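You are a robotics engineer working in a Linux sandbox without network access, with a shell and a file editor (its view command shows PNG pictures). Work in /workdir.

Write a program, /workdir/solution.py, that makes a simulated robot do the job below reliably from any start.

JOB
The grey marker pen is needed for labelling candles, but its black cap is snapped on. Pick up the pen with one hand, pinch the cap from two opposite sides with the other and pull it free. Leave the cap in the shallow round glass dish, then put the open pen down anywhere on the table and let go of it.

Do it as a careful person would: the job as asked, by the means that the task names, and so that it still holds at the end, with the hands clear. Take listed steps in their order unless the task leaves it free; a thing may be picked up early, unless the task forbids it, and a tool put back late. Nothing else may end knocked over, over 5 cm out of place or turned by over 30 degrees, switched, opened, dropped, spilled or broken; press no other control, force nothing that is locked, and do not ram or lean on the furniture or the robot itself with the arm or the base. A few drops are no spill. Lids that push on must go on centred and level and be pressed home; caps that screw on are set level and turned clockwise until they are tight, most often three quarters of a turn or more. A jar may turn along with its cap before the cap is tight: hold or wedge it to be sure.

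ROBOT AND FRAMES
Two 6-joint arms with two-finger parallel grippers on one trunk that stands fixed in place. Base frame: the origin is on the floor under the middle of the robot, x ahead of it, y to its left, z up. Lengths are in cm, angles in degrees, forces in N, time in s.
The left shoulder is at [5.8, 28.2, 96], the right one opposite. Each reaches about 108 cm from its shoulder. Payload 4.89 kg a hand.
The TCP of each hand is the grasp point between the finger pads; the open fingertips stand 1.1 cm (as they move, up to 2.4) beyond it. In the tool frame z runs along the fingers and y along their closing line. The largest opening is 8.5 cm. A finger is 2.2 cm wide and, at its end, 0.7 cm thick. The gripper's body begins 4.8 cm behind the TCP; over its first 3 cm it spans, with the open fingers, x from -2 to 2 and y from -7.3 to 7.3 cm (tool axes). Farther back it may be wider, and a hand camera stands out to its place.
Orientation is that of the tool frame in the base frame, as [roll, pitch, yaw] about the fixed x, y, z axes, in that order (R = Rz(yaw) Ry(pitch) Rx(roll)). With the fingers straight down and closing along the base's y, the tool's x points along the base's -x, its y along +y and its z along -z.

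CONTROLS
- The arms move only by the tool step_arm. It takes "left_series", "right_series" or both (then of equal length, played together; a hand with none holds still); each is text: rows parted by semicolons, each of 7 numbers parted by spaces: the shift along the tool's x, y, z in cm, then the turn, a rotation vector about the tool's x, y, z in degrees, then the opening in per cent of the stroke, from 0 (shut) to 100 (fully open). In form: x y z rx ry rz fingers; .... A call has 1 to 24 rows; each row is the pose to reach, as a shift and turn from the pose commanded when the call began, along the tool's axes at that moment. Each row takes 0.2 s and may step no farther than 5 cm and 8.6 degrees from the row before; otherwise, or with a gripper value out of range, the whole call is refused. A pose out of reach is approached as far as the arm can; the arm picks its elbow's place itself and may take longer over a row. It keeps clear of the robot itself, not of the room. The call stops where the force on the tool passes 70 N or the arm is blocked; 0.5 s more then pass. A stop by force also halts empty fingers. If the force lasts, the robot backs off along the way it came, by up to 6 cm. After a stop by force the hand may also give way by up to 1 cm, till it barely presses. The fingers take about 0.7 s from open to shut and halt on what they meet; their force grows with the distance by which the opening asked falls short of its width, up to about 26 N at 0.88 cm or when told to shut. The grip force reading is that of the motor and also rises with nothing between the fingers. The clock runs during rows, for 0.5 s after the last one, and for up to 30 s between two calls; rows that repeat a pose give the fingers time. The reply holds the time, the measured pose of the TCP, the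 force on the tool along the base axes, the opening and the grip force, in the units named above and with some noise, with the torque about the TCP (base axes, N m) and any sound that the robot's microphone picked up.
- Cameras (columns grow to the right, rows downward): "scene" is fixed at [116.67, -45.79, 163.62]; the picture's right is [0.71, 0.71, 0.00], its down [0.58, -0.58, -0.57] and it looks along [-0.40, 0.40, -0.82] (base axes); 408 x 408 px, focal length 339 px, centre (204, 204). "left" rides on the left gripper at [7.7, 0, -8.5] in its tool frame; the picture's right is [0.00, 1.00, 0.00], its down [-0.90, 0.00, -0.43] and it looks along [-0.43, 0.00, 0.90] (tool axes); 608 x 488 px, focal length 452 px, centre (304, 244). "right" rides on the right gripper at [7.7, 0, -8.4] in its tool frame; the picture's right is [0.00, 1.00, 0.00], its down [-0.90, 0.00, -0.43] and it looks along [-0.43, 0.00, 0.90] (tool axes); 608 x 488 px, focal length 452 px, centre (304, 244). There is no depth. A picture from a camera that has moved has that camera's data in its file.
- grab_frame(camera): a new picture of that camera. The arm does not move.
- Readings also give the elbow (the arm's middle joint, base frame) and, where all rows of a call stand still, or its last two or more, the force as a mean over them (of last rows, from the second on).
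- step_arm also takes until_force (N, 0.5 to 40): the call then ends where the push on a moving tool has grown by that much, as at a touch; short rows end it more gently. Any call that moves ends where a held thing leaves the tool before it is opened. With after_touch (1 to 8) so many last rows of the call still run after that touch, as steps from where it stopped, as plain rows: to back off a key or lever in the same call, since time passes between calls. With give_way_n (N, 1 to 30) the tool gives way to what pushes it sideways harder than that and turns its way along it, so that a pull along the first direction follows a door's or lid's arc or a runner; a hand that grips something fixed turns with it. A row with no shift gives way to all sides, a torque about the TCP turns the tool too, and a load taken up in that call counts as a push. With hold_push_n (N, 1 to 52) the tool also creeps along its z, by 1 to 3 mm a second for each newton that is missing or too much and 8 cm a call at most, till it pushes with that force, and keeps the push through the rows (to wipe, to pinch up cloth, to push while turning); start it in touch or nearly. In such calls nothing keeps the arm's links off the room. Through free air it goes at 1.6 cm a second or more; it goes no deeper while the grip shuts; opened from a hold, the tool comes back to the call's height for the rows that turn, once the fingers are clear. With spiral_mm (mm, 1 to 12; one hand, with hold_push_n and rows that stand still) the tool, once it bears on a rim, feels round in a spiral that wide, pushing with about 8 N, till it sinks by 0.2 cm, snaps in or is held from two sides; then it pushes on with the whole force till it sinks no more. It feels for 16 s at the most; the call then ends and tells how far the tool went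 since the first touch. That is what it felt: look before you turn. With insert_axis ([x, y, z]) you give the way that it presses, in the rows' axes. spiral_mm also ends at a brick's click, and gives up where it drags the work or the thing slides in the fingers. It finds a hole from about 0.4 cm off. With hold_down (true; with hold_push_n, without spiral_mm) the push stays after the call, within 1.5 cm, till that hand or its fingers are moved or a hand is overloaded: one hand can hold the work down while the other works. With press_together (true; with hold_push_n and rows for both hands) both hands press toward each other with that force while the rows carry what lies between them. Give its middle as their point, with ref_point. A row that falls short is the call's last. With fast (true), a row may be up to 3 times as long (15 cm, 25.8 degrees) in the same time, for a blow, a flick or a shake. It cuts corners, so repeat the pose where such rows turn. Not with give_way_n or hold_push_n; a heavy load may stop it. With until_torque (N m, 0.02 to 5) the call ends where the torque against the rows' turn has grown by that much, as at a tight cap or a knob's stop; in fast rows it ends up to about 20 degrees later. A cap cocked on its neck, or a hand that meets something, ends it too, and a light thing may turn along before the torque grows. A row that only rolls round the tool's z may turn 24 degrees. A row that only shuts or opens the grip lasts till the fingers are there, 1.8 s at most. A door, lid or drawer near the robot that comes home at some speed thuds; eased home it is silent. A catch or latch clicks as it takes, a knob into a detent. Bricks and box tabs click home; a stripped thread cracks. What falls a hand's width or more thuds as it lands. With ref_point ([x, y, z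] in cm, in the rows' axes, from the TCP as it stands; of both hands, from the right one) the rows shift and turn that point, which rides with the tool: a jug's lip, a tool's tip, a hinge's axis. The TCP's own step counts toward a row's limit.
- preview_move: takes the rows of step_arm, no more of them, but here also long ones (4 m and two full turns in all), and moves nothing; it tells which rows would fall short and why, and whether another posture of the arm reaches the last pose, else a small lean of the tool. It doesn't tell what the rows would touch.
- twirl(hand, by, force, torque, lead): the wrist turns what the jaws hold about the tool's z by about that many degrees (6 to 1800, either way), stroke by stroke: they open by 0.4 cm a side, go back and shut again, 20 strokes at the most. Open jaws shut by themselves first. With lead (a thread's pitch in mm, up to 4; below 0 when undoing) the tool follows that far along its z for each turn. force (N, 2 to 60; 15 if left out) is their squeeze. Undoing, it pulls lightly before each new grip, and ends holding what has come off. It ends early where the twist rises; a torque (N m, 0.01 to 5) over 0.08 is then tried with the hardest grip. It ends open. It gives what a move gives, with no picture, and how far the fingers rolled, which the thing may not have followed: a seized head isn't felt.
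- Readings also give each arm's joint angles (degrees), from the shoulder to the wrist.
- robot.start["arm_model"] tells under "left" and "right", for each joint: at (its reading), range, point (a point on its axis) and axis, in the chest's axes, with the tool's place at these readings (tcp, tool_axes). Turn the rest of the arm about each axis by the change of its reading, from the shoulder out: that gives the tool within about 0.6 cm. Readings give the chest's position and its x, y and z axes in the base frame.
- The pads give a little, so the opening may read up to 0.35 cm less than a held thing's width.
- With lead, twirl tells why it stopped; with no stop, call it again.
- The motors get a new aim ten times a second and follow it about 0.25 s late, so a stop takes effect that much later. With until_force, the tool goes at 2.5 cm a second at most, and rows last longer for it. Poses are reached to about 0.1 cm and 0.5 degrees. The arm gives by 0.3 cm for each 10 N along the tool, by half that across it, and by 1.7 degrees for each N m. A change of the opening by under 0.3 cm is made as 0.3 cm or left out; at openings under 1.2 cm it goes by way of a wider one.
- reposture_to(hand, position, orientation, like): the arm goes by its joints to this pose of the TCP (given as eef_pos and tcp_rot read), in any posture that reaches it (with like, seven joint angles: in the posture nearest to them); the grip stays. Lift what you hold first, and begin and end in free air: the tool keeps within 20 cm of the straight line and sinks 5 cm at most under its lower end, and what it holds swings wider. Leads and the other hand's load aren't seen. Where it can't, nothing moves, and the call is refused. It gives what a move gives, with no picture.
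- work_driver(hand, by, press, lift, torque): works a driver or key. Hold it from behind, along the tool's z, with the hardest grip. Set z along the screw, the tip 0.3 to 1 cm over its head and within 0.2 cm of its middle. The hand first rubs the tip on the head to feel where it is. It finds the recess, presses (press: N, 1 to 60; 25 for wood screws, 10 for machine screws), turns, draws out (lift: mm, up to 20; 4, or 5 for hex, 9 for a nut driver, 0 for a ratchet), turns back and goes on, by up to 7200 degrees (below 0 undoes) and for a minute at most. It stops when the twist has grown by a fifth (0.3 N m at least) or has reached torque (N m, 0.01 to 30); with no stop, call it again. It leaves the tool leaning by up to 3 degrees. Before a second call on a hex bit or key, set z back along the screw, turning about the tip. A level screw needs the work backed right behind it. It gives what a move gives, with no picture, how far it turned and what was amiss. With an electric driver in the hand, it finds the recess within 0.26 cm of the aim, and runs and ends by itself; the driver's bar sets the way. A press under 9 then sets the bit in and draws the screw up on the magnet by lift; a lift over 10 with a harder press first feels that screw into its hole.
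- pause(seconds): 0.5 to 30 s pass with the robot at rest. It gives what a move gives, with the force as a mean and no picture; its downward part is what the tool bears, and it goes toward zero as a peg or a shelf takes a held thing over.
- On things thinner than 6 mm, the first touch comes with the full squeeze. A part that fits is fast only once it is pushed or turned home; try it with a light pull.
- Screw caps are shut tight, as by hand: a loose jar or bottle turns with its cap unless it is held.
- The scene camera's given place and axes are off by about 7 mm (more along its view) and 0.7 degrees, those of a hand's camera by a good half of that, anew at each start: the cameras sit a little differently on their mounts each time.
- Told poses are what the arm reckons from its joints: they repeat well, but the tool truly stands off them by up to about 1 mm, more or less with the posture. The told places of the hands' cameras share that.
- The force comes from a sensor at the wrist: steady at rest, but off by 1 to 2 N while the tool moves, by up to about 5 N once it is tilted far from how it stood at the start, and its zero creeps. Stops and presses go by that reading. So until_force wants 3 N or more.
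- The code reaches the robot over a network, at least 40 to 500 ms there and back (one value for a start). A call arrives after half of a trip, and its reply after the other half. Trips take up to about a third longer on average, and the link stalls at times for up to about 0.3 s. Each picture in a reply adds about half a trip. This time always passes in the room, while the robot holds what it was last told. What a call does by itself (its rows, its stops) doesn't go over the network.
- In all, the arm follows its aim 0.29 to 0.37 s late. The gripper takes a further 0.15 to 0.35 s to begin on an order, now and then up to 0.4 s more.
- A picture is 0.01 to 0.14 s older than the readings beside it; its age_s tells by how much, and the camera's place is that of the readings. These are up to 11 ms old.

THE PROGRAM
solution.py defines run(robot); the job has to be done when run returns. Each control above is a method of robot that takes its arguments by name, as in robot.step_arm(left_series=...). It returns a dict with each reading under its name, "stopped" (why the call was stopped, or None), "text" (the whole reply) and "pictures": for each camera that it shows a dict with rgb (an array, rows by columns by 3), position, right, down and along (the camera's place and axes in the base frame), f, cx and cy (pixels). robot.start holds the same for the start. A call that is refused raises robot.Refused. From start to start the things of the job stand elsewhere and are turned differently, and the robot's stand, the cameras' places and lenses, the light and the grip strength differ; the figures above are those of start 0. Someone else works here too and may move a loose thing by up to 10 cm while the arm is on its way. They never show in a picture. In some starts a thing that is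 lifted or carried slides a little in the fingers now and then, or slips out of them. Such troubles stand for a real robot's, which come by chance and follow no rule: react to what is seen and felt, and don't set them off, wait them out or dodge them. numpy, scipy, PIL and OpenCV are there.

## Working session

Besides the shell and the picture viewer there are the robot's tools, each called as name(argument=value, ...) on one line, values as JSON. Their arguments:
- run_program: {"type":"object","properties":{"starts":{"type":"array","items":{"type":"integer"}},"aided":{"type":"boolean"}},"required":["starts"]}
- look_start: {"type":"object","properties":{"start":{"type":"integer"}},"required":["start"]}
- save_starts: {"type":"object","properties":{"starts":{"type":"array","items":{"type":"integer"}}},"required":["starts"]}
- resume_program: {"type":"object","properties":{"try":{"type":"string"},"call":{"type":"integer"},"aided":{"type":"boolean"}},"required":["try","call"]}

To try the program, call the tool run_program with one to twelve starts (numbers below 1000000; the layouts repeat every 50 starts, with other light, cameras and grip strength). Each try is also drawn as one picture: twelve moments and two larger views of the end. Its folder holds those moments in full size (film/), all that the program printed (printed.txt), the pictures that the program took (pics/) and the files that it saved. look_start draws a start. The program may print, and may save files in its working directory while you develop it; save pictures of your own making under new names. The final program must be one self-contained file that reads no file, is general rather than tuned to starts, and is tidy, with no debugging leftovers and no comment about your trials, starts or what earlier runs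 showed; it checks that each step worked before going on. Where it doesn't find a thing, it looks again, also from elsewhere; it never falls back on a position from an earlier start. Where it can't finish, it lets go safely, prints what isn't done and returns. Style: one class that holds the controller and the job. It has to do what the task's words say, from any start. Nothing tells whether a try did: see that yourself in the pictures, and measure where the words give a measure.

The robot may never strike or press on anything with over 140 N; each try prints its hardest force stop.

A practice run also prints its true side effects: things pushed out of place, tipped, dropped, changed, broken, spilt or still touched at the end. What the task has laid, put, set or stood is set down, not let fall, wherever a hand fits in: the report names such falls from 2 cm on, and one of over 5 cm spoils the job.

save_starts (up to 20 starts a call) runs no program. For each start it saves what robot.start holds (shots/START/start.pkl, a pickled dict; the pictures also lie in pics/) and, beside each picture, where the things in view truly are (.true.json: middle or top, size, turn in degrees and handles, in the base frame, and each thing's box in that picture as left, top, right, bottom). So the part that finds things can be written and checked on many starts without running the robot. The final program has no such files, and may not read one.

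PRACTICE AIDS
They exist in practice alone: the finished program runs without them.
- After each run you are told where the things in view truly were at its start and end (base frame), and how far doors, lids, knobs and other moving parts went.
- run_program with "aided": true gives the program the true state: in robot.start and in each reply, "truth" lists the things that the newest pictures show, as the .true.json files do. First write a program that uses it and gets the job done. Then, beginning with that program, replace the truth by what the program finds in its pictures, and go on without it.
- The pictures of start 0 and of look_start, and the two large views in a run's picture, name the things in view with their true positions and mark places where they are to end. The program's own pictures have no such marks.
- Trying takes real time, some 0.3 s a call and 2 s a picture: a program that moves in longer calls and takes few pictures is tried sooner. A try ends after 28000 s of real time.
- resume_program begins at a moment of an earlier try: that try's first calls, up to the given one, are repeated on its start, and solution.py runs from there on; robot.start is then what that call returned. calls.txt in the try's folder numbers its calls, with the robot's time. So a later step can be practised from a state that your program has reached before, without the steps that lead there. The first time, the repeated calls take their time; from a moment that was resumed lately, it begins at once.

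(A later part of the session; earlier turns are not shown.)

```bash
cd /workdir; cat dev/p2.py
```

```text
# ---------------------------------------------------------------------------------------------
# Pictures

def make_view(hand, picture, mount, shapes):
    """A picture with its camera's pose; its mask leaves out what the given balls hide."""
    rgb = np.asarray(picture["rgb"], np.uint8)
    axes = Rotation.from_matrix(np.column_stack([picture["right"], picture["down"], picture["along"]]))
    view = SimpleNamespace(hand=hand, told=(np.array(picture["position"]), axes.as_matrix()), f=picture["f"],
                           centre=np.array([picture["cx"], picture["cy"]]) - 0.5,
                           grey=cv2.cvtColor(rgb, cv2.COLOR_RGB2GRAY), mask=np.ones(rgb.shape[:2], np.uint8))
    remount(view, mount)
    for centres, radii, _ in shapes:
        depths = (centres - view.at) @ view.axes[:, 2]
        for pixel, radius, depth in zip(project(view, centres), radii, depths):
            if depth > radius + 2:
                cv2.circle(view.mask, tuple(int(p) for p in pixel), int(view.f * (radius + 0.15) / depth), 0, -1)
    log = np.log(cv2.GaussianBlur(rgb.astype(np.float32), (0, 0), 0.7) + 20)
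    view.light = log.mean(-1)
    view.level = np.percentile(view.light[::4, ::4], 75)
    view.tint = cv2.convertScaleAbs(2.5 * log - 2 * view.light[..., None], alpha=60)
    blue = log[..., 2] - (log[..., 0] + log[..., 1]) / 2
    view.blue = np.uint8(100 * np.clip((blue - np.median(blue[view.light >= view.level]) - 0.1) / 0.15, 0, 1))
    return view


def remount(view, mount):
    """Correct the told pose of the camera by the shift and turn of its mount."""
    at, axes = view.told
    view.at = at + axes @ mount[:3]
    view.axes = axes @ Rotation.from_rotvec(mount[3:], degrees=True).as_matrix()


def project(view, points):
    local = (points - view.at) @ view.axes
    return local[..., :2] / np.maximum(local[..., 2:], 1e-3) * view.f + view.centre


def rays(view, pixels):
    flat = (pixels - view.centre) / view.f
    return np.concatenate([flat, np.ones_like(flat[..., :1])], -1) @ view.axes.T


def at_height(view, pixels, z):
    ray = rays(view, pixels)
    return view.at + ray * ((z - view.at[2]) / np.minimum(ray[..., 2], -1e-3))[..., None]


def plane_to_picture(view, z):
    lens = np.array([[view.f, 0, view.centre[0]], [0, view.f, view.centre[1]], [0, 0, 1]])
    return lens @ view.axes.T @ np.array([[1, 0, -view.at[0]], [0, 1, -view.at[1]], [0, 0, z - view.at[2]]])


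def warp(image, homography, shape):
    return cv2.warpPerspective(image, homography, shape[::-1], flags=cv2.INTER_LINEAR | cv2.WARP_INVERSE_MAP)


def from_above(view, image, cells, z):
    """The image as it falls on a level lattice of cells at height z."""
    (x, y), step = cells[0, 0], cells[1, 0, 0] - cells[0, 0, 0]
    return warp(image, plane_to_picture(view, z) @ [[0, step, x], [step, 0, y], [0, 0, 1]], cells.shape[:2])


def sample(image, pixels):
    """The image's values at any array of pixel places; zero outside it."""
    flat = pixels.reshape(-1, 2).astype(np.float32)
    table = np.pad(flat, ((0, -len(flat) % 1024), (0, 0))).reshape(-1, 1024, 2)
    values = cv2.remap(image, table, None, cv2.INTER_LINEAR).reshape((-1,) + image.shape[2:])
    return values[:len(flat)].reshape(pixels.shape[:-1] + image.shape[2:])


def gradient(image):
    return np.stack([cv2.Sobel(image, cv2.CV_32F, 1, 0), cv2.Sobel(image, cv2.CV_32F, 0, 1)], -1) / 8


def showing(views, point, count):
    """Some of the views that show the point: near ones, from directions as different as may be."""
    def worth(view):
        sight = unit(point - view.at)
        return min((length(sight - unit(point - other.at)) for other in chosen), default=1) / length(point - view.at)

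    views, chosen = [view for view in views if sample(view.mask, project(view, point))], []
    for _ in range(min(count, len(views))):
        chosen.append(max(views, key=worth))
    return chosen


def mount_shift(views, turn):
    """The camera's shift on its mount, from where the edges of the open fingers show."""
    edges = np.median([gradient(np.log(view.grey + np.float32(12))) for view in views], 0).astype(np.float32)
    camera = SimpleNamespace(told=(CAMERA_AT, CAMERA_AXES), f=views[0].f, centre=views[0].centre)
    remount(camera, np.r_[0, 0, 0, turn])
    outline = np.array([[(-1.1, 4.26, 0.4), (-1.1, 4.26, -1.6), (0, -1, 0)],
                        [(0.5, 4.26, 1.1), (-0.5, 4.26, 1.1), (0, -1, 0)],
                        [(0.93, 4.35, 0.93), (0.93, 4.9, 0.93), (1, 0, 1)]])
    first, last, outward = np.concatenate([outline, outline * [1, -1, 1]]).transpose(1, 0, 2)
    points = np.linspace(first, last, 12, axis=1)
    normal = unit(project(camera, last) - project(camera, first))[:, ::-1] * [1, -1]
    normal *= np.sign(dot(normal, project(camera, first + 0.1 * outward) - project(camera, first)))[:, None]
    shift = np.zeros(3)
    for reach, step, blur in ((1.2, 0.08, 2.5), (0.12, 0.015, 1.0)):
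        trials = shift + lattice([-reach] * 3, [reach + step / 2] * 3, step).reshape(-1, 3)
        pixels = project(camera, points - (trials @ CAMERA_AXES.T)[:, None, None])
        rise = dot(sample(cv2.GaussianBlur(edges, (0, 0), blur), pixels), normal[:, None])
        shift = trials[np.sqrt(np.maximum(rise, 0)).mean((1, 2)).argmax()]
    return shift


def calibrate(views):
    """How both cameras sit on their mounts: turns from matched features, shifts from the fingers."""
    def miss(one, two, first, second):
        baseline, ray = two.at - one.at, rays(two, second)
        plane, other_plane = np.cross(baseline, rays(one, first)), np.cross(baseline, ray)
        scale = np.hypot(length(plane @ two.axes[:, :2]), length(other_plane @ one.axes[:, :2]))
        return dot(plane, ray) * one.f / scale

    def misses(turns):
        mounts["left"][3:], mounts["right"][3:] = turns[:3], turns[3:]
        for view in views:
            remount(view, mounts[view.hand])
        return np.concatenate([miss(*pair) for pair in pairs] + [turns])

    sift, features, pairs = cv2.SIFT_create(900, contrastThreshold=0.02), [], []
    for view in views:
        spots, looks = sift.detectAndCompute(view.grey, view.mask)
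        if len(spots) >= 8:
            features.append((view, np.array([spot.pt for spot in spots]) - 0.25, looks))
    for (one, spots, looks), (two, other_spots, other_looks) in itertools.combinations(features, 2):
        if 4 < length(one.at - two.at) < 40:
            nearest = cv2.BFMatcher().knnMatch(looks, other_looks, 2)
            matches = [a for a, b in nearest if a.distance < 0.7 * b.distance]
            first, second = spots[[m.queryIdx for m in matches]], other_spots[[m.trainIdx for m in matches]]
            near = np.abs(miss(one, two, first, second)) < 15
            if near.sum() >= 8:
                pairs.append((one, two, first[near], second[near]))
    mounts, turns = {hand: np.zeros(6) for hand in OTHER}, np.zeros(6)
    for scale in (1.5, 0.5, 0.4):
        for hand, mount in mounts.items():
            mount[:3] = mount_shift([view for view in views if view.hand == hand], mount[3:])
        turns = least_squares(misses, turns, loss="cauchy", f_scale=scale, max_nfev=12).x
        misses(turns)
    return mounts


def edge_points(view, views, scale=0.67, window=(7, 7)):
    """Where the view's edges lie in the room, by sweeping a level plane through its neighbours."""
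    def texture(of):
        grey = cv2.GaussianBlur(of.grey.astype(np.float32), (0, 0), 0.6)
        grey = np.log(cv2.resize(grey, None, fx=scale, fy=scale, interpolation=cv2.INTER_AREA) + 25)
        mask = cv2.resize(of.mask, grey.shape[::-1], interpolation=cv2.INTER_NEAREST)
        detail = grey - cv2.GaussianBlur(grey, (0, 0), 2.5)
        return grey, mask, mask * detail / np.sqrt(cv2.blur(detail ** 2, window) + 0.008 ** 2)

    grey, mask, own = texture(view)
    strength = length(gradient(grey))
    edge = (strength > np.maximum(0.016, 0.7 * cv2.dilate(strength, None))) & (cv2.erode(mask, np.ones((9, 9))) > 0)
    index = np.flatnonzero(edge)
    pixels = (np.argwhere(edge)[:, ::-1] + 0.5) / scale - 0.5
    neighbours = sorted(views, key=lambda other: length(other.at - view.at))[1:5]
    shrink = np.array([[scale, 0, scale / 2 - 0.5], [0, scale, scale / 2 - 0.5], [0, 0, 1]])
    heights = view.at[2] - 1 / np.linspace(1 / (view.at[2] - 40), 1 / max(view.at[2] - 106, 16), 90)
    match = np.empty((len(heights), len(neighbours), len(index)), np.float32)
    for n, other in enumerate(neighbours):
        pattern = texture(other)[2]
        for k, z in enumerate(heights):
            link = shrink @ plane_to_picture(other, z) @ np.linalg.inv(shrink @ plane_to_picture(view, z))
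            seen = warp(pattern, link, own.shape)
            power = cv2.blur(seen * seen, window).ravel()[index] + 0.1
            match[k, n] = cv2.blur(seen * own, window).ravel()[index] / np.sqrt(power)
    match = np.sort(match, 1)[:, -2:].mean(1) / np.sqrt(cv2.blur(own * own, window).ravel()[index] + 0.1)
    levels, level = np.arange(len(heights)), match[1:-1].argmax(0) + 1
    below, best, above = (match[level + k, np.arange(len(index))] for k in (-1, 0, 1))
    rival = np.where(np.abs(levels[:, None] - level) > 4, match, 0).max(0)
    sure = (best > 0.65) & (best > rival + 0.08) & (best > np.maximum(below, above))
    level = level + 0.5 * (below - above) / np.minimum(below - 2 * best + above, -1e-6)
    return at_height(view, pixels[sure], np.interp(level[sure], levels, heights))


def point_cloud(views):
    """The edge points on which at least three views agree."""
    clouds = [edge_points(view, views) for view in views]
    points = np.concatenate(clouds)
    votes = sum(cKDTree(cloud).query(points, distance_upper_bound=0.45)[0] < 1 for cloud in clouds)
    return points[(votes >= 3) & (points > MAP_LOW).all(1) & (points < MAP_HIGH).all(1)]


def peaks(scores, apart, count):
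    """The indices of the highest scores that lie some cells apart."""
    tops = np.argwhere((scores == ndimage.maximum_filter(scores, 2 * apart + 1)) & (scores > 0))
    return sorted(map(tuple, tops), key=lambda index: -scores[index])[:count]


def table_height(points):
    """The lowest height at which many of the points lie; the feet of things show a little above it."""
    counts, heights = np.histogram(points[:, 2], np.arange(MAP_LOW[2], MAP_HIGH[2], 0.2))
    counts = ndimage.gaussian_filter1d(counts, 1.5)
    return heights[min(index for index, in peaks(counts - counts.max() / 2, 2, 9))] - 0.25


def rim_scores(views, centres):
    """How clearly the views show the dish's rim, a thin dark ring, around each of these centres."""
    spokes, found, seen = heading(np.arange(0, 360, 6), 0), 0, 25
    for view in views:
        rings = [project(view, centres[:, None] + spokes * (DISH_RADII[1] + d)) for d in (-0.3, 0, 0.3)]
        inner, middle, outer = (sample(view.light, ring) for ring in rings)
        clear = sample(view.mask, rings[0]) * sample(view.mask, rings[2])
        found += (np.tanh(np.maximum(np.minimum(inner, outer) - middle, 0) / 0.07) * clear).sum(1)
        seen += clear.sum(1)
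    return found / seen


def find_rim(views, low, high, z, doubt):
    """The centre of the dish's rim, within a rectangle and at height z give or take `doubt`, and its score."""
    step = 0.15
    cells = lattice(low, high, step)

    def moved(image, offset):
        return cv2.warpAffine(image, np.c_[np.eye(2), offset[1::-1] / step], image.shape[::-1])

    maps = [(from_above(view, view.light, cells, z),
             from_above(view, cv2.erode(view.mask, np.ones((9, 9)), borderValue=0), cells, z)) for view in views]
    maps = [(light, mask) for light, mask in maps if mask.any()]
    votes = np.zeros(cells.shape[:2], np.float32)
    for spoke in heading(np.arange(0, 180, 9), 0):
        line, seen = np.zeros_like(votes), 0.5
        for light, mask in maps:
            dip = np.minimum(moved(light, 0.3 * spoke), moved(light, -0.3 * spoke)) - light
            line += np.tanh(np.maximum(dip, 0) / 0.07) * mask
            seen += mask
        line = np.minimum(cv2.dilate(line / seen, np.ones((2, 2))), 0.55)
        votes += moved(line, DISH_RADII[1] * spoke) + moved(line, -DISH_RADII[1] * spoke)
    fits = [(None, 0.0)]
    for index in peaks(votes, 12, 4):
        near = showing(views, np.r_[cells[index], z], 8) or views[:8]
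        fits.append(climb(lambda c: rim_scores(near, c), np.r_[cells[index], z], (0.15, 0.15, doubt), 6, 150))
    return max(fits, key=lambda fit: fit[1])


def pen_scores(views, middles, axes, span, blur, sharp=False):
    """How well the views show this part of the pen at each place of the cap's middle and each axis.

    The cap and the nib are dark; the barrel is light, has an outline and bears blue letters.
    With `sharp`, the soft border of a shadow does not count as an outline.
    """
    middles, axes = middles[:, None], axes[:, None]

    def along(first, last, count):
        return middles + axes * np.linspace(first, last, count)[:, None]

    found, seen = 0, 1.0
    for view in views:
        def read(image, points):
            pixels = project(view, points)
            return np.float32(sample(image, pixels)), sample(view.mask, pixels)

        def rise(image, points, offset):
            (outer, outer_clear), (inner, inner_clear) = read(image, points + offset), read(image, points - offset)
            return outer - inner, outer_clear * inner_clear

        def dark_border(points, offset):
            step, clear = rise(view.light, points, offset)
            return np.tanh(step / 0.6), clear

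        def outline(points, offset):
            step, clear = rise(view.tint, points, offset)
            if sharp:
                step = 1.5 * step - 0.5 * rise(view.tint, points, 3 * offset)[0]
            runs = step.reshape(len(step), -1, 3, 3).mean(2)
            return np.repeat(np.tanh(length(runs) / 9), 3, 1), clear

        def end(t, outward, radius, bend):
            """Three points on the curved line where a part ends."""
            bulge = bend * radius * np.abs(slant) * lengthen * np.array([[0.87], [1], [0.87]])
            return along(t, t, 1) + side * radius * np.array([[-0.5], [0], [0.5]]) + axes * bulge, \
                outward * axes * gap * lengthen

        sight = unit(along(np.mean(span), 0, 1) - view.at)
        side, slant = unit(np.cross(axes, sight)), dot(axes, sight)[..., None]
        gap = np.maximum(blur, 1.3 * length(along(np.mean(span), 0, 1) - view.at)[..., None] / view.f)
        lengthen = 1 / np.sqrt(1.01 - slant ** 2)
        cues = []
        if span == BARREL:
            cues += [dark_border(along(-0.1, 0.7, 3) + s * side * 0.15, s * side * (gap + 0.1)) for s in (1, -1)]
            neck = along(NECK, NECK, 1) + axes * slant * lengthen * np.where(slant > 0, 0.17, 0.42)
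            cues.append(dark_border(neck, axes * gap * lengthen))
        else:
            tip, mouth = span[0], span[0] + CAP[1] - CAP[0]
            cues += [dark_border(along(tip + 0.65, mouth - 0.15, 6) + s * side * PEN_RADIUS, s * side * gap)
                     for s in (1, -1)]
            cues.append(dark_border(*end(tip, -1, 0.42, -1)))
            cues.append(dark_border(*end(mouth, 1, PEN_RADIUS, 1 if span == CAP else np.sign(slant))))
            tone, clear = read(view.light, along(tip + 0.65, mouth - 0.35, 6))
            cues.append((np.clip((view.level - 0.6 - tone) / 0.4, -1, 1), clear))
        if span != CAP:
            for first, last in ((2.2, 6.6), (7.0, 11.2)):
                cues += [outline(along(first, last, 9) + s * side * 0.52, s * side * gap * 0.8) for s in (1, -1)]
            cues.append(outline(*end(BARREL[1], 1, 0.38, 1)))
            tone, clear = read(view.light, along(2.2, 11.2, 12))
            cues.append((np.clip((tone - view.level + 0.9) / 0.4, -1, 1), clear))
            letters = along(3.1, 6.1, 8)
            blue = np.array([read(view.blue, letters + side * d)[0] for d in (-0.35, 0, 0.35, -0.65 - gap, 0.65 + gap)])
            cues.append((0.015 * (blue[:3].max(0) - blue[3:].max(0)), read(view.light, letters)[1]))
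        found += sum((value * clear).mean(1) for value, clear in cues)
        seen += sum(0.7 * clear.mean(1) + 0.3 for _, clear in cues)
    return found / seen


def fit_pen(views, pen, span, spread, normal=UP, table=0.0):
    """The pose near this one that fits the views best, and its score.

    It leans to an axis that is square to `normal`, and to lying on the table if it is near that.
    """
    def score(ends):
        middles, axes = ends[:, :3], unit(ends[:, 3:] - ends[:, :3])
        height = (middles + np.mean(span) * axes)[:, 2] - table - PEN_RADIUS
        aloft = np.abs(height) + np.ptp(span) * np.abs(axes[:, 2])
        doubt = 0.08 * np.tanh(np.abs(axes @ normal) / 0.15) + 0.25 * np.tanh(aloft / 0.5)
        return pen_scores(views, middles, axes, span, blur, sharp=blur < 0.2) - doubt

    ends = np.r_[pen[:3], pen[:3] + span[1] * heading(*pen[3:])]
    for blur, share in ((0.35, 1.0), (0.17, 0.45), (0.09, 0.2)):
        ends, _ = climb(score, ends, np.full(6, share * spread), 8)
    axis = unit(ends[3:] - ends[:3])
    return np.r_[ends[:3], yaw_dip(axis)], pen_scores(views, ends[None, :3], axis[None], span, 0.17)[0]


def best_shift(view, pen, span, across, reach, step):
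    """The shift of a part, within reach along its axis and across it, that one view shows best."""
    axis = heading(*pen[3:])
    shifts = lattice(np.negative(reach), reach, step).reshape(-1, 2) @ [axis, across]
    scores = sum(pen_scores([view], pen[:3] + shifts, axis + 0 * shifts, span, blur * step) for blur in (2, 5))
    return shifts[scores.argmax()]


def best_swing(views, pen, span, pivot, normal):
    """The pose that the views show best of a part that may have slid, and swung about a pivot."""
    turn, along, across = (lattice((-25, -8, -2), (26, 9, 3), 1).reshape(-1, 3) * (4, 0.35, 0.3)).T[..., None]
    axis = heading(*pen[3:])
    axes = Rotation.from_rotvec(turn * normal, degrees=True).apply(axis)
    middles = pivot + axes * (along + dot(pen[:3] - pivot, axis)) + across * np.cross(normal, axes)
    best = pen_scores(views, middles, axes, span, 0.35).argmax()
    return np.r_[middles[best], yaw_dip(axes[best])]


def toward_mouth(views, cap):
    """The same pose of the cap with its axis toward the mouth; the closed end is a little narrower."""
    axis, radii, widening = heading(*cap[3:]), np.arange(0.2, 0.8, 0.04), 0
    for view, end, flank in itertools.product(views, (1, -1), (1, -1)):
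        side = flank * unit(np.cross(axis, cap[:3] - view.at))
        points = cap[:3] + end * np.linspace(1.6, 1.8, 5)[:, None, None] * axis + radii[:, None] * side
        rises = np.diff(sample(view.light, project(view, points)).mean(0))
        widening += end * np.average(radii[1:], weights=np.maximum(rises, 1e-4) ** 2)
    return cap if widening > 0 else np.r_[cap[:3], yaw_dip(-axis)]


def dark_bars(views, cells, heights, size):
    """For each height and each cell, how much a dark bar of this size stands out there at its best yaw."""
    patch, kernels = lattice((-3, -3), (3.1, 3.1), 0.25), []
    for yaw in range(0, 180, 15):
        beyond = np.abs(patch @ heading([yaw, yaw + 90], 0)[:, :2].T) - np.divide(size, 2)
        inside, around = (beyond < 0).all(-1), (beyond < (1.3, 1)).all(-1) & (beyond > (0.6, 0.45)).any(-1)
        kernels.append(inside / inside.sum() - around / around.sum())
    darks = [np.clip((view.level - 0.45 - view.light) / 0.5, 0, 1).astype(np.float32) * view.mask for view in views]
    scores = []
    for z in heights:
        count = np.sum([from_above(view, view.mask, cells, z) for view in views], 0)
        dark = sum(from_above(view, dark, cells, z) for view, dark in zip(views, darks)) / np.maximum(count, 2)
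        scores.append(np.max([cv2.filter2D(dark.astype(np.float32), -1, kernel) for kernel in kernels], 0))
    return np.array(scores)


def find_part(views, low, high, table, span, bonus):
    """The pose and score of a part of the pen that lies within a rectangle, on the table or on a thing.

    Dark bars the size of the cap, or of the nib, tell where to try; `bonus` favours likely places.
    """
    size, middle, least = ((1.1, 0.3), 0.35, 0.08) if span == BARREL else ((3.2, 0.8), 0, 0.3)
    cells, heights, yaws, guesses = lattice(low, high, 0.25), table + HEIGHTS, np.arange(0, 360, 3), []
    bars = dark_bars(views, cells, heights, size)
    for index in peaks(bars.max(0) - least, 4, 100):
        spot = np.r_[cells[index], heights[bars[(..., *index)].argmax()]]
        near, pens = showing(views, spot, 8), np.c_[spot - middle * heading(yaws, 0), yaws, 0 * yaws]
        if len(near) >= 2:
            scores = pen_scores(near, pens[:, :3], heading(yaws, 0), span, 0.3) + bonus(pens, span)
            guesses.append((scores.max(), near, pens[scores.argmax()]))
    guesses.sort(key=lambda guess: -guess[0])
    fits = [fit_pen(near, pen, span, 0.4, UP, table) for _, near, pen in guesses[:5]]
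    fits = [(pen, score + bonus(pen[None], span)[0]) for pen, score in fits]
    return max(fits, key=lambda fit: fit[1], default=(None, 0.0))
```

```bash
cd /workdir; sed -n 1,440p dev/p3.py
```

```text
# ---------------------------------------------------------------------------------------------
# The controller and the job

class Uncapper:
    """Does the job with two arms. An action that fails raises RuntimeError, which says what is amiss.

    The bringer is the hand that takes the cap to the dish: in its fingers if the dish is near enough,
    else hanging on the tip of the pen. The other hand is the helper.
    """

    def __init__(self, robot):
        self.robot, self.reading = robot, robot.start
        chest, models = np.array(robot.start["chest position"]), robot.start["arm_model"]
        self.arms = {hand: SimpleNamespace(side=side, base=chest + models[hand]["point"][0],
                                           limits=np.array(models[hand]["range"])[JOINTS])
                     for hand, side in (("left", -1), ("right", 1))}
        self.opening = dict.fromkeys(OTHER, STROKE)
        self.load = dict.fromkeys(OTHER)
        self.mounts = {hand: np.zeros(6) for hand in OTHER}
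        self.table = self.dish = self.points = self.distances = self.bare = self.inland = None
        self.lying, self.misses, self.setbacks = {}, Counter(), []
        self.surveys, self.first_views, self.untouched = 0, [], True
        self.bringer, self.helper, self.near = "right", "left", True
        self.steps = [("the cap is not pulled off", self.uncap), ("the cap is not in the dish", self.deliver_cap),
                      ("the open pen is not put down", self.put_pen_down)]

    # Readings ----------------------------------------------------------------------------------

    def pose(self, hand):
        axes = Rotation.from_euler("xyz", self.reading[hand + "_tcp_rot"], degrees=True).as_matrix()
        return np.array(self.reading[hand + "_eef_pos"]), axes

    def joints(self, hand):
        return np.array(self.reading[hand + "_joint angles"])[JOINTS]

    def width(self, hand):
        return float(np.clip(self.reading[hand + "_gripper_width"], 0, STROKE))

    def shape(self, hand, load=None):
        return robot_shape(self.arms[hand], self.joints(hand), self.width(hand), load)

    def resting(self, hand):
        return robot_shape(self.arms[hand], REST, STROKE, None)

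    def held_pose(self, hand):
        """The pose of the part in this hand: the cap's middle, yaw and dip."""
        (tcp, axes), load = self.pose(hand), self.load[hand]
        return np.r_[tcp + axes @ load.at, yaw_dip(axes @ load.axis)]

    def hold(self, hand, pen, span, grip):
        """Note that this hand holds that part of the pen, which has the given pose."""
        self.load[hand] = as_load(pen, span, grip, *self.pose(hand))

    def note_lying(self, hand, *spans):
        """Note that these parts of the hand's load now lie under where it was held."""
        x, y, _, yaw, _ = self.held_pose(hand)
        for span in spans:
            self.lying[span] = np.r_[x, y, self.table + PEN_RADIUS, yaw, 0]

    def note_parting(self):
        """Note that the pen, held by both hands, has come apart."""
        if all(load and load.span == PEN for load in self.load.values()):
            for load in self.load.values():
                load.span = CAP if load.grip.spot < CAP[1] else BARREL

    def holder(self, *spans):
        return next((hand for hand, load in self.load.items() if load and load.span in spans), None)

    def holds(self, hand, grip):
        """Whether the hand holds its load with about this grip."""
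        now = self.load[hand] and self.load[hand].grip
        return bool(now) and abs(now.spot - grip.spot) < 1.5 and abs(now.lean - grip.lean) < 45

    def look(self, hand, load=None):
        """A view from this hand, in which the arms, and the load if it is given, are masked."""
        picture = self.robot.grab_frame(camera=hand)["pictures"][hand]
        return make_view(hand, picture, self.mounts[hand], [self.shape(hand, load), self.shape(OTHER[hand])])

    # The room ----------------------------------------------------------------------------------

    def draw_map(self, pen):
        """Turn the edge points, less the dish and the pen, into three maps of distances.

        They tell how far the clutter is, how far the bare table goes on, and how far its edge is.
        """
        halo = np.where(self.points[:, 2] > pen[2] - 0.3, 3.0, 1.7)
        points = self.points[cKDTree(stretch(pen, PEN)).query(self.points)[0] > halo]
        in_dish = (length(points[:, :2] - self.dish[:2]) < DISH_RADII[1] + 0.8) & (points[:, 2] < self.table + 3)
        points[in_dish, 2] = self.table
        cells = ((points - MAP_LOW) / CELL).astype(int)
        size = ((MAP_HIGH - MAP_LOW) / CELL).astype(int)
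        tops = np.zeros(size[:2])
        np.maximum.at(tops, tuple(cells[:, :2].T), points[:, 2])
        patches = ndimage.label(ndimage.binary_dilation(tops > 0), np.ones((3, 3)))[0]
        tops[np.bincount(patches.ravel())[patches] < 40] = 0
        vessels = ndimage.binary_fill_holes(ndimage.binary_closing(tops > self.table + 6, np.ones((5, 5))))
        wicks = ndimage.distance_transform_edt(vessels, sampling=CELL) > 4.1
        wicks &= length(lattice(MAP_LOW[:2], MAP_HIGH[:2], CELL) - stretch(pen, PEN).mean(0)[:2]) > 5
        tops = np.maximum(tops, wicks * (self.table + WICK))
        solid = np.where(tops > self.table + 1, tops, 0)[..., None] > MAP_LOW[2] + CELL * (np.arange(size[2]) + 0.25)
        self.distances = ndimage.distance_transform_edt(~solid, sampling=CELL)
        top = cv2.fillConvexPoly(np.zeros(size[:2], np.uint8), cv2.convexHull(cv2.findNonZero(np.uint8(tops > 0))), 1)
        self.bare = ndimage.distance_transform_edt((top > 0) & (tops == 0), sampling=CELL)
        self.inland = ndimage.distance_transform_edt(top, sampling=CELL)

    @staticmethod
    def read_map(grid, points):
        cells = (points[..., :grid.ndim] - MAP_LOW[:grid.ndim]) / CELL - 0.5
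        return ndimage.map_coordinates(grid, np.moveaxis(cells, -1, 0), order=1, mode="nearest")

    def floor(self, points):
        """The height of the table, or of the dish, under these points."""
        radius = length(points[..., :2] - self.dish[:2])
        return self.table + np.interp(radius, [*DISH_RADII, 4.8, 5.2], [*DISH_HEIGHTS, DISH_HEIGHTS[1], 0])

    def novelty(self, pens, span):
        """A bonus for the match of a part: for lying where the table was bare, and not where a look-alike was."""
        if self.untouched:
            return np.zeros(len(pens))
        points = stretch(pens, span)
        bonus = 0.15 * ((self.read_map(self.bare, points) > 0.5) & (points[..., 2] < self.table + 1.4)).mean(-1)
        if span != PEN:
            views = showing(self.first_views, points.mean((0, 1)), 8)
            bonus -= np.maximum(pen_scores(views, pens[:, :3], heading(*pens[:, 3:].T), span, 0.25) - 0.3, 0)
        return bonus

    def room(self, points):
        """How far the table is bare around these points; a lying part of the pen bounds that too."""
        parts = [stretch(pen, span)[::7, :2] for span, pen in self.lying.items()]
        gaps = [np.maximum(length(points[..., None, :2] - part).min(-1) - 3, 0) for part in parts]
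        return np.min([self.read_map(self.bare, points)] + gaps, 0)

    def hazard(self, points):
        """The cost of holding a part at these points: high up, over clutter or near the edge it is easily lost."""
        inland = self.read_map(self.inland, points)
        return 0.15 * (points[..., 2] - self.table) + 4 * np.exp(-self.room(points) / 3) + 14 * np.exp(-inland / 4)

    def bare_spot(self):
        """A roomy spot of the table, not far from the robot's middle."""
        cells = lattice(MAP_LOW[:2], MAP_HIGH[:2], CELL)
        worth = np.minimum(self.room(cells), 8) - 0.08 * cells[..., 0] - 0.08 * np.abs(cells[..., 1])
        return cells[np.unravel_index(worth.argmax(), worth.shape)]

    # Planning ----------------------------------------------------------------------------------

    def crowding(self, hand, q, width, load, rival=None, landing=False, moving=False):
        """The cost of postures: it grows as the arm nears the room, the other arm or its limits.

        On landing, the fingertips and the load may come down on the table or the dish. On the move, the
        postures form paths: what may lie between two of them counts too, and a wide berth is wished.
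        """
        arm = self.arms[hand]
        centres, radii, wishes = robot_shape(arm, q, width, load)
        unseen = (length(np.gradient(centres, axis=-3)) / 2) ** 2 if moving else np.zeros(1)
        others, other_radii, _ = rival or self.shape(OTHER[hand], self.load[OTHER[hand]])
        near, others = np.float32(centres), np.float32(np.swapaxes(others, -1, -2))
        squares = np.float32(dot(near, near) - unseen)[..., None] + (others ** 2).sum(-2, keepdims=True)
        gaps = (np.sqrt(np.maximum(squares - 2 * near @ others, 0)) - np.float32(other_radii)).min(-1) - radii - 0.6
        if self.distances is not None:
            clutter = np.sqrt(np.maximum(self.read_map(self.distances, centres) ** 2 - unseen, 0)) - radii
            heights = centres[..., 2] - self.floor(centres) - radii + 2 * landing * (radii < 1)
            gaps = np.min([gaps, clutter, 1.5 * heights], 0)
        play = np.minimum(q - arm.limits[:, 0], arm.limits[:, 1] - q).min(-1)
        play = np.minimum(play, 55 - np.abs(q[..., 4] - 90))
        room = np.concatenate([gaps / wishes, (play[..., None] - 1)], -1)
        unease = np.exp(-np.maximum(room, 0))
        costs = (unease + 4 * unease ** 5).sum(-1) + 10 * moving * np.exp(-np.maximum(gaps.min(-1), 0) / 2.5)
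        return costs + BLOCKED * ((room < 0).any(-1) + np.maximum(-room, 0).sum(-1))

    def pose_cost(self, hand, tcps, axes, width, load, **options):
        """The cost of going to some poses, which lie along the last but one axis of `tcps`."""
        q, slack = inverse(self.arms[hand], tcps, axes)
        costs = self.crowding(hand, q, width, load, **options) + np.exp(-np.maximum(slack, 0))
        costs += BLOCKED * (slack < 0.25) * (1.25 - slack) + BLOCKED * (np.abs(q[..., 5] - q[..., :1, 5]) > 150)
        return costs.max(-1) + 0.3 * costs.mean(-1) + length(q[..., 0, :] - self.joints(hand)) / 200

    def approach_cost(self, hand, tcp, axes, width, rival):
        """The cost of closing in on a grip."""
        tcps = tcp[:, None] - axes[:, None, :, 2] * np.array([[0], [2], [STANDOFF]])
        return self.pose_cost(hand, tcps, axes[:, None], width, None, rival=rival, landing=True)

    def settle(self, tcp, axes, width, load):
        """The place straight below or above at which the fingertips or the load touch down."""
        balls = tool_shape(width, load)
        balls = balls[balls[:, 3] < 1]
        centres = tcp[..., None, :] + balls[:, :3] @ np.swapaxes(axes, -1, -2)
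        return tcp - UP * (centres[..., 2] - self.floor(centres) - balls[:, 3]).min(-1)[..., None]

    def landing(self, hand, load, pen, roll):
        """The pose that sets the load down from this pose, and the cost of that."""
        tcp, axes = carry_pose(load, pen, roll)
        low = self.settle(tcp, axes, girth(load.grip) + 0.9, load)
        tcps = low[:, None] + UP * np.array([[0], [2], [STANDOFF]])
        middle = low + axes @ (load.at + np.mean(load.span) * load.axis)
        fall = middle[:, 2] - self.floor(middle) - PEN_RADIUS
        cost = self.pose_cost(hand, tcps, axes[:, None], girth(load.grip) + PLAY, load, landing=True)
        return low, axes, cost + 2 * fall + 25 * np.maximum(fall - 1.4, 0)

    @staticmethod
    def cheapest(cost, starts, spread, what, rounds=22, count=240):
        """The cheapest choice found from these starts, as arrays of one value each."""
        plans = [climb(lambda trials: -cost(*trials.T), start, spread, rounds, count) for start in starts]
        choice, score = max(plans, key=lambda plan: plan[1])
        if -score >= BLOCKED:
            raise RuntimeError("there is no room or reach to " + what)
        return choice[:, None]

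    def spilling(self, hand, axes):
        """The cost of pointing the pen down so steeply that a loose cap might slide off."""
        if self.holder(HUNG) != hand:
            return np.zeros(axes.shape[:-2])
        return BLOCKED * np.maximum(-yaw_dip(axes @ self.load[hand].axis)[1] - SAFE_SLOPE, 0)

    def plan_look(self, hand, pen, span, inward, distance):
        """Two poses from which the hand's camera has a free view of a stretch, one from either side."""
        others, radii, _ = self.shape(OTHER[hand])
        points, sides = stretch(pen, span)[::2], np.array([1, -1])
        offsets = others - points[:, None]
        aim = span[inward < 0] + inward * (1 if self.load[hand] else min(distance / 3, (span[1] - span[0]) / 2))

        def poses(tilt, fan, lean, back, yaw):
            turn = np.stack([0 * yaw] * 3 + [yaw, 0 * yaw], -1)
            grip = Grip(aim, inward, lean[:, None], -back[:, None])
            return grip_pose((pen + turn)[:, None], grip, tilt[:, None] - fan[:, None] * sides)

        def cost(tilt, fan, lean, back, yaw):
            tcps, axes = poses(tilt, fan, lean, back, yaw)
            sights = (tcps + axes @ CAMERA_AT)[:, :, None] - points
            ahead = np.clip(np.einsum("nvpk,pbk->nvpb", unit(sights), offsets), 0, None)
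            hidden = (dot(offsets, offsets) - ahead ** 2 < (radii + 0.3) ** 2).any(-1)
            lines = points[:, None] + sights[..., None, :] * np.linspace(0.15, 0.7, 8)[:, None]
            hidden |= self.read_map(self.distances, lines).min(-1) < 0.3
            awkward = (tilt / 40) ** 2 + ((fan - 30 + distance / 3) / 7) ** 2 + (yaw / 12) ** 2
            awkward += np.hypot(1, (lean - 35) / 8) + np.hypot(1, (back - distance) / 2)
            total = self.pose_cost(hand, tcps, axes, OPEN, self.load[hand]) + self.spilling(hand, axes).max(-1)
            return total + 10 * hidden.mean((1, 2)) + awkward

        starts = [(0, 25, 35, distance, 0), (0, 20, 75, 25, 0)]
        tcps, axes = poses(*self.cheapest(cost, starts, (30, 5, 12, 4, 8), "look closely"))
        return zip(tcps[0], axes[0])

    def plan_grip(self, hand, pen, wish, rival, lying):
        """A grip on a lying or a held part, its pose and its cost. Only the former may differ from the wish."""
        width, freedom = (girth(wish) + PLAY, 1.0) if lying else (OPEN, 0.1)

        def choice(tilt, spot, lean, depth):
            grip = wish._replace(spot=wish.spot + spot, lean=wish.lean + lean, depth=wish.depth + depth)
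            tcp, axes = grip_pose(pen, grip, tilt)
            lowest = np.maximum(self.settle(tcp, axes, girth(wish), None), self.settle(tcp, axes, width, None))
            upward = -grip_pose(pen, grip._replace(lean=0), tilt)[1][..., 2]
            lift = np.maximum(lowest[..., 2] - tcp[..., 2], 0) / np.maximum(upward[..., 2], 0.3)
            return grip, tcp + (lift - np.minimum(lift, 0.35))[..., None] * upward, axes, lift

        def cost(tilt, spot, lean, depth):
            grip, tcp, axes, lift = choice(tilt, spot, lean, depth)
            overlap = grip.depth * np.cos(np.radians(grip.lean)) + np.abs(np.sin(np.radians(grip.lean))) - lift
            change = (spot / 0.35) ** 2 + (lean / 15) ** 2 + (depth / 0.25) ** 2
            total = self.approach_cost(hand, tcp, axes, width, rival) + (tilt / 40) ** 2 + change / freedom ** 2
            return total + 10 * np.exp(-np.maximum(overlap, 0) / 0.2) + BLOCKED * (overlap < 0) * (1 - overlap)

        spread = (25, freedom / 3, 15 * freedom, freedom / 4)
        best = self.cheapest(cost, [(0, 0, 0, 0)], spread, "take hold")
        return *choice(*best[:, 0])[:3], cost(*best)[0]

    def plan_handover(self, giver, grip):
        """The pose in which one hand holds the pen low over bare table for the other's grip."""
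        taker, load = OTHER[giver], self.load[giver]

        def cost(x, y, z, yaw, dip, roll, tilt):
            pen = np.stack([x, y, z, yaw, dip], -1)
            (tcp, axes), (other_tcp, other_axes) = carry_pose(load, pen, roll), grip_pose(pen, grip, tilt)
            q = inverse(self.arms[giver], tcp, axes)[0][:, None]
            other_q = inverse(self.arms[taker], other_tcp, other_axes)[0][:, None]
            rival = robot_shape(self.arms[giver], q, 1.0, None)
            tcps = tcp[:, None] - axes[:, None, :, 2] * np.array([[0], [STANDOFF]])
            total = self.pose_cost(giver, tcps, axes[:, None], OPEN, load,
                                   rival=robot_shape(self.arms[taker], other_q, OPEN, None))
            tcps = other_tcp[:, None] + np.stack([0 * tcp, -STANDOFF * other_axes[..., 2],
                                                  -PULL * grip.inward * heading(yaw, dip)], 1)
            total += self.pose_cost(taker, tcps, other_axes[:, None], OPEN, None, rival=rival)
            total += self.hazard(stretch(pen, (PEN[0] - PULL, PEN[1]))).mean(-1)
            total += 0.25 * (z - self.table - 4 * np.sin(np.radians(dip)))
            return total + (tilt / 20) ** 2 + (dip / 16) ** 2 + BLOCKED * (np.abs(dip) > SAFE_SLOPE - 4)

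        starts = [(*self.bare_spot(), self.table + 12, yaw, 0, 0, 0) for yaw in (-135, -45, 45, 135)]
        choice = self.cheapest(cost, starts, (6, 8, 6, 30, 5, 30, 15), "pass the pen")[:, 0]
        return carry_pose(load, choice[:5], choice[5])

    def plan_laying(self, hand):
        """The pose that lays the hand's load on bare table, as flat as may be and handy for picking it up again."""
        load, now = self.load[hand], self.held_pose(hand)
        picker, grip = next(iter(self.grips(load.span)))

        def pen(x, y, yaw, dip):
            return np.stack([x, y, self.table + PEN_RADIUS + 0 * x, yaw, dip], -1)

        def cost(x, y, yaw, dip, roll):
            flat = pen(x, y, yaw, 0 * dip)
            room = self.room(stretch(flat, load.span)).min(-1)
            again = self.approach_cost(picker, *grip_pose(flat, grip, 0), OPEN, self.resting(OTHER[picker]))
            total = self.landing(hand, load, pen(x, y, yaw, dip), roll)[2] + 0.2 * np.abs(dip) + 4 * np.log1p(again)
            return total + 10 * np.exp(-room / 3) + BLOCKED * (room < 1) + 10 * np.tanh(roll / 30) ** 2

        starts = [(*self.bare_spot(), now[3] + turn, 0, 0) for turn in (-60, 60, 180)]
        x, y, yaw, dip, roll = self.cheapest(cost, starts, (6, 8, 40, 10, 20), "lay " + NAMES[load.span] + " down")
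        tcp, axes, _ = self.landing(hand, load, pen(x, y, yaw, dip), roll)
        return tcp[0], axes[0]

    def plan_placing(self, hand, load):
        """The poses above the dish and in it with which the held cap is set down, and their cost."""
        def cap(x, y, yaw, dip):
            return np.stack([x, y, self.table + 0 * x, yaw, dip], -1)

        def cost(x, y, yaw, dip, roll):
            toppling = heading(yaw, 0) * (CAP[1] * np.sign(dip) * (np.cos(np.radians(dip)) - 1))[:, None]
            out = length((stretch(cap(x, y, yaw, 0 * dip), CAP) + toppling[:, None] - self.dish)[..., :2]).max(-1)
            return self.landing(hand, load, cap(x, y, yaw, dip), roll)[2] + (out - CAP[1]) ** 2 + BLOCKED * (out > 3.4)

        bearing = yaw_dip(self.dish - self.arms[hand].base)[0]
        starts = [(*self.dish[:2], bearing + turn, 15, -0.7 * turn) for turn in (-40, -15, 15, 40)]
        best = self.cheapest(cost, starts, (0.7, 0.7, 12, 12, 15), "set the cap in the dish")
        tcp, axes, _ = self.landing(hand, load, cap(*best[:4]), best[4])
        return [(tcp[0] + STANDOFF * UP, axes[0]), (tcp[0], axes[0])], cost(*best)[0]

    def plan_tipping(self, hand, load):
        """Poses that bring the loose cap low over the dish and tip the pen till it slides off, and their cost."""
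        def poses(x, y, yaw, roll, low, slope, steep, back):
            zero = 0 * x
            heights = np.stack([low + 5, low, zero + 1, zero + 1.1, zero + 1.2], -1)
            slopes = np.stack([zero + SAFE_SLOPE - 2, zero + SAFE_SLOPE + 3, slope, (slope + steep) / 2, steep], -1)
            yaw = yaw[..., None] + 0 * slopes
            tips = np.stack(np.broadcast_arrays(x[..., None], y[..., None], self.table + 0.4 + heights), -1)
            tips -= heading(yaw, 0) * (back[..., None] * [0, 0, 0, 0.4, 1])[..., None]
            pens = np.concatenate([tips + heading(yaw, slopes) * load.span[0], np.stack([yaw + 180, -slopes], -1)], -1)
            return carry_pose(load, pens, roll[..., None])

        def cost(x, y, yaw, roll, low, slope, steep, back):
            landing = np.stack([x, y], -1) - heading(yaw, 0)[:, :2] * 1.6
            out = length(landing - self.dish[:2])
            total = self.pose_cost(hand, *poses(x, y, yaw, roll, low, slope, steep, back), 1.0, load, landing=True)
            total += 1.5 * out ** 2 + back ** 2 + (roll / 15) ** 2 + low / 2
            total += np.exp((slope - 30) / 2.5) + ((steep - 44) / 3) ** 2
            return total + BLOCKED * ((out > 3.2) | (slope < SAFE_SLOPE + 4) | (steep < 35) | (low < 1.2))

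        bearing = yaw_dip(self.dish - self.arms[hand].base)[0]
        starts = [(*self.dish[:2], bearing + turn, 0, 4, 29, 42, 0) for turn in (-20, 0, 20)]
        best = self.cheapest(cost, starts, (1, 1, 10, 10, 2, 3, 3, 0.7), "tip the cap into the dish")
        tcps, axes = poses(*best)
        return list(zip(tcps[0], axes[0])), cost(*best)[0]

    @staticmethod
    def dish_cost(plan, hand, load):
        try:
            return plan(hand, load)[1]
        except RuntimeError:
            return BLOCKED

    def plan_path(self, hand, goal):
        """Joint angles along a curve to the goal that keeps clear of everything."""
        start, load = self.joints(hand), self.load[hand]
        width = max(self.width(hand), self.opening[hand])

        def curve(bends, count):
            t = (1 - np.cos(np.linspace(0, np.pi, count)))[:, None] / 2
            bends = bends[..., None, :]
            return start + t * (goal - start) + 3 * t * (1 - t) * ((1 - t) * bends[..., :6] + t * bends[..., 6:])

        def cost(*bends):
            q = curve(np.stack(bends, -1), 26)
            tcps, axes, _ = forward(self.arms[hand], q)
            costs = self.crowding(hand, q, width, load, moving=True) + self.spilling(hand, axes)
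            strides = length(np.gradient(tcps, axis=1)) + 0.1 * length(np.gradient(q, axis=1))
            covered = np.cumsum(strides, 1)
            blocked = ((costs >= BLOCKED) & (covered > 1.5) & (covered < covered[:, -1:] - 1.5)).any(1)
            if load:
                costs += 0.4 * self.hazard(tcps + axes @ load.at)
            return dot(costs + 0.5, strides) / 30 + BLOCKED * blocked

        bends = np.zeros(12)
        if load or self.crowding(hand, curve(bends, 26), width, load, moving=True).max() > 2.5:
            bends = self.cheapest(cost, [bends], [8, 12, 12, 12, 10, 10] * 2, "move the %s arm" % hand)[:, 0]
        return curve(bends, 400)

    # Moving ------------------------------------------------------------------------------------

    def send(self, hand, tcps, axes, **options):
        """One call of step_arm through these poses."""
        tcp, frame = self.pose(hand)
        turns = Rotation.from_matrix(frame.T @ axes).as_rotvec(degrees=True)
        rows = np.c_[(tcps - tcp) @ frame, turns, np.full(len(tcps), 100 * self.opening[hand] / STROKE)]
        series = "; ".join(" ".join("%.3f" % value for value in row) for row in rows)
        self.reading = self.robot.step_arm(**{hand + "_series": series}, **options)
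        self.check_loads()

    def check_loads(self):
        """Follow what becomes of the loads: the cap pops off, fingers shut on nothing, a loose cap lands."""
        if "pop" in self.reading["text"]:
            self.note_parting()
        for hand, load in self.load.items():
            if load and self.width(hand) < 0.45:
                self.note_lying(hand, *((CAP, BARREL) if load.span == HUNG else (load.span,)))
                self.load[hand] = None
                raise RuntimeError("%s has slipped from the %s hand" % (NAMES[load.span], hand))
            if load and load.span == HUNG and "thud" in self.reading["text"]:
                self.note_lying(hand, CAP)
                load.span = BARREL
                raise RuntimeError("the cap has fallen off the nib")

    def follow(self, hand, tcps, axes, step, **options):
        """Play a finely sampled path, easing in and out; gives whether an awaited touch ended it."""
        turns = np.degrees(Rotation.from_matrix(axes[1:] @ np.swapaxes(axes[:-1], 1, 2)).magnitude())
        effort = np.r_[0, np.cumsum(np.maximum(length(np.diff(tcps, axis=0)) / step, turns / 6.5) + 1e-9)]
        calls = int(effort[-1] / 19) + 1
        share = effort[-1] / calls
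        paces = np.r_[0.4, np.ones(int(share)), 0.45, 0.15]
        for call in range(calls):
            rows = np.searchsorted(effort, share * (call + np.cumsum(paces) / paces.sum()) - 1e-6)
            self.send(hand, tcps[rows], axes[rows], **options)
            stopped, leant = self.reading["stopped"], "leant on" in self.reading["text"]
            if stopped and options and not leant:
                return True
            misses = length(tcps - self.pose(hand)[0])
            if stopped or leant or misses[rows[-1]] > 1.5:
                rows = np.searchsorted(effort, effort[misses.argmin()] - np.arange(0.5, 3, 0.5))
                self.send(hand, tcps[rows], axes[rows])
                raise RuntimeError("the %s arm was held up" % hand)
        return False

    def straight(self, hand, tcp, axes=None, step=2.0, **options):
        start, frame = self.pose(hand)
        turn = np.zeros(3) if axes is None else Rotation.from_matrix(frame.T @ axes).as_rotvec()
        t = np.linspace(0, 1, 200)[:, None]
        frames = frame @ Rotation.from_rotvec(t * turn).as_matrix()
        return self.follow(hand, start + t * (tcp - start), frames, step, **options)

    def shift(self, hand, offset, step=2.0):
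        self.straight(hand, self.pose(hand)[0] + offset, None, step)
```

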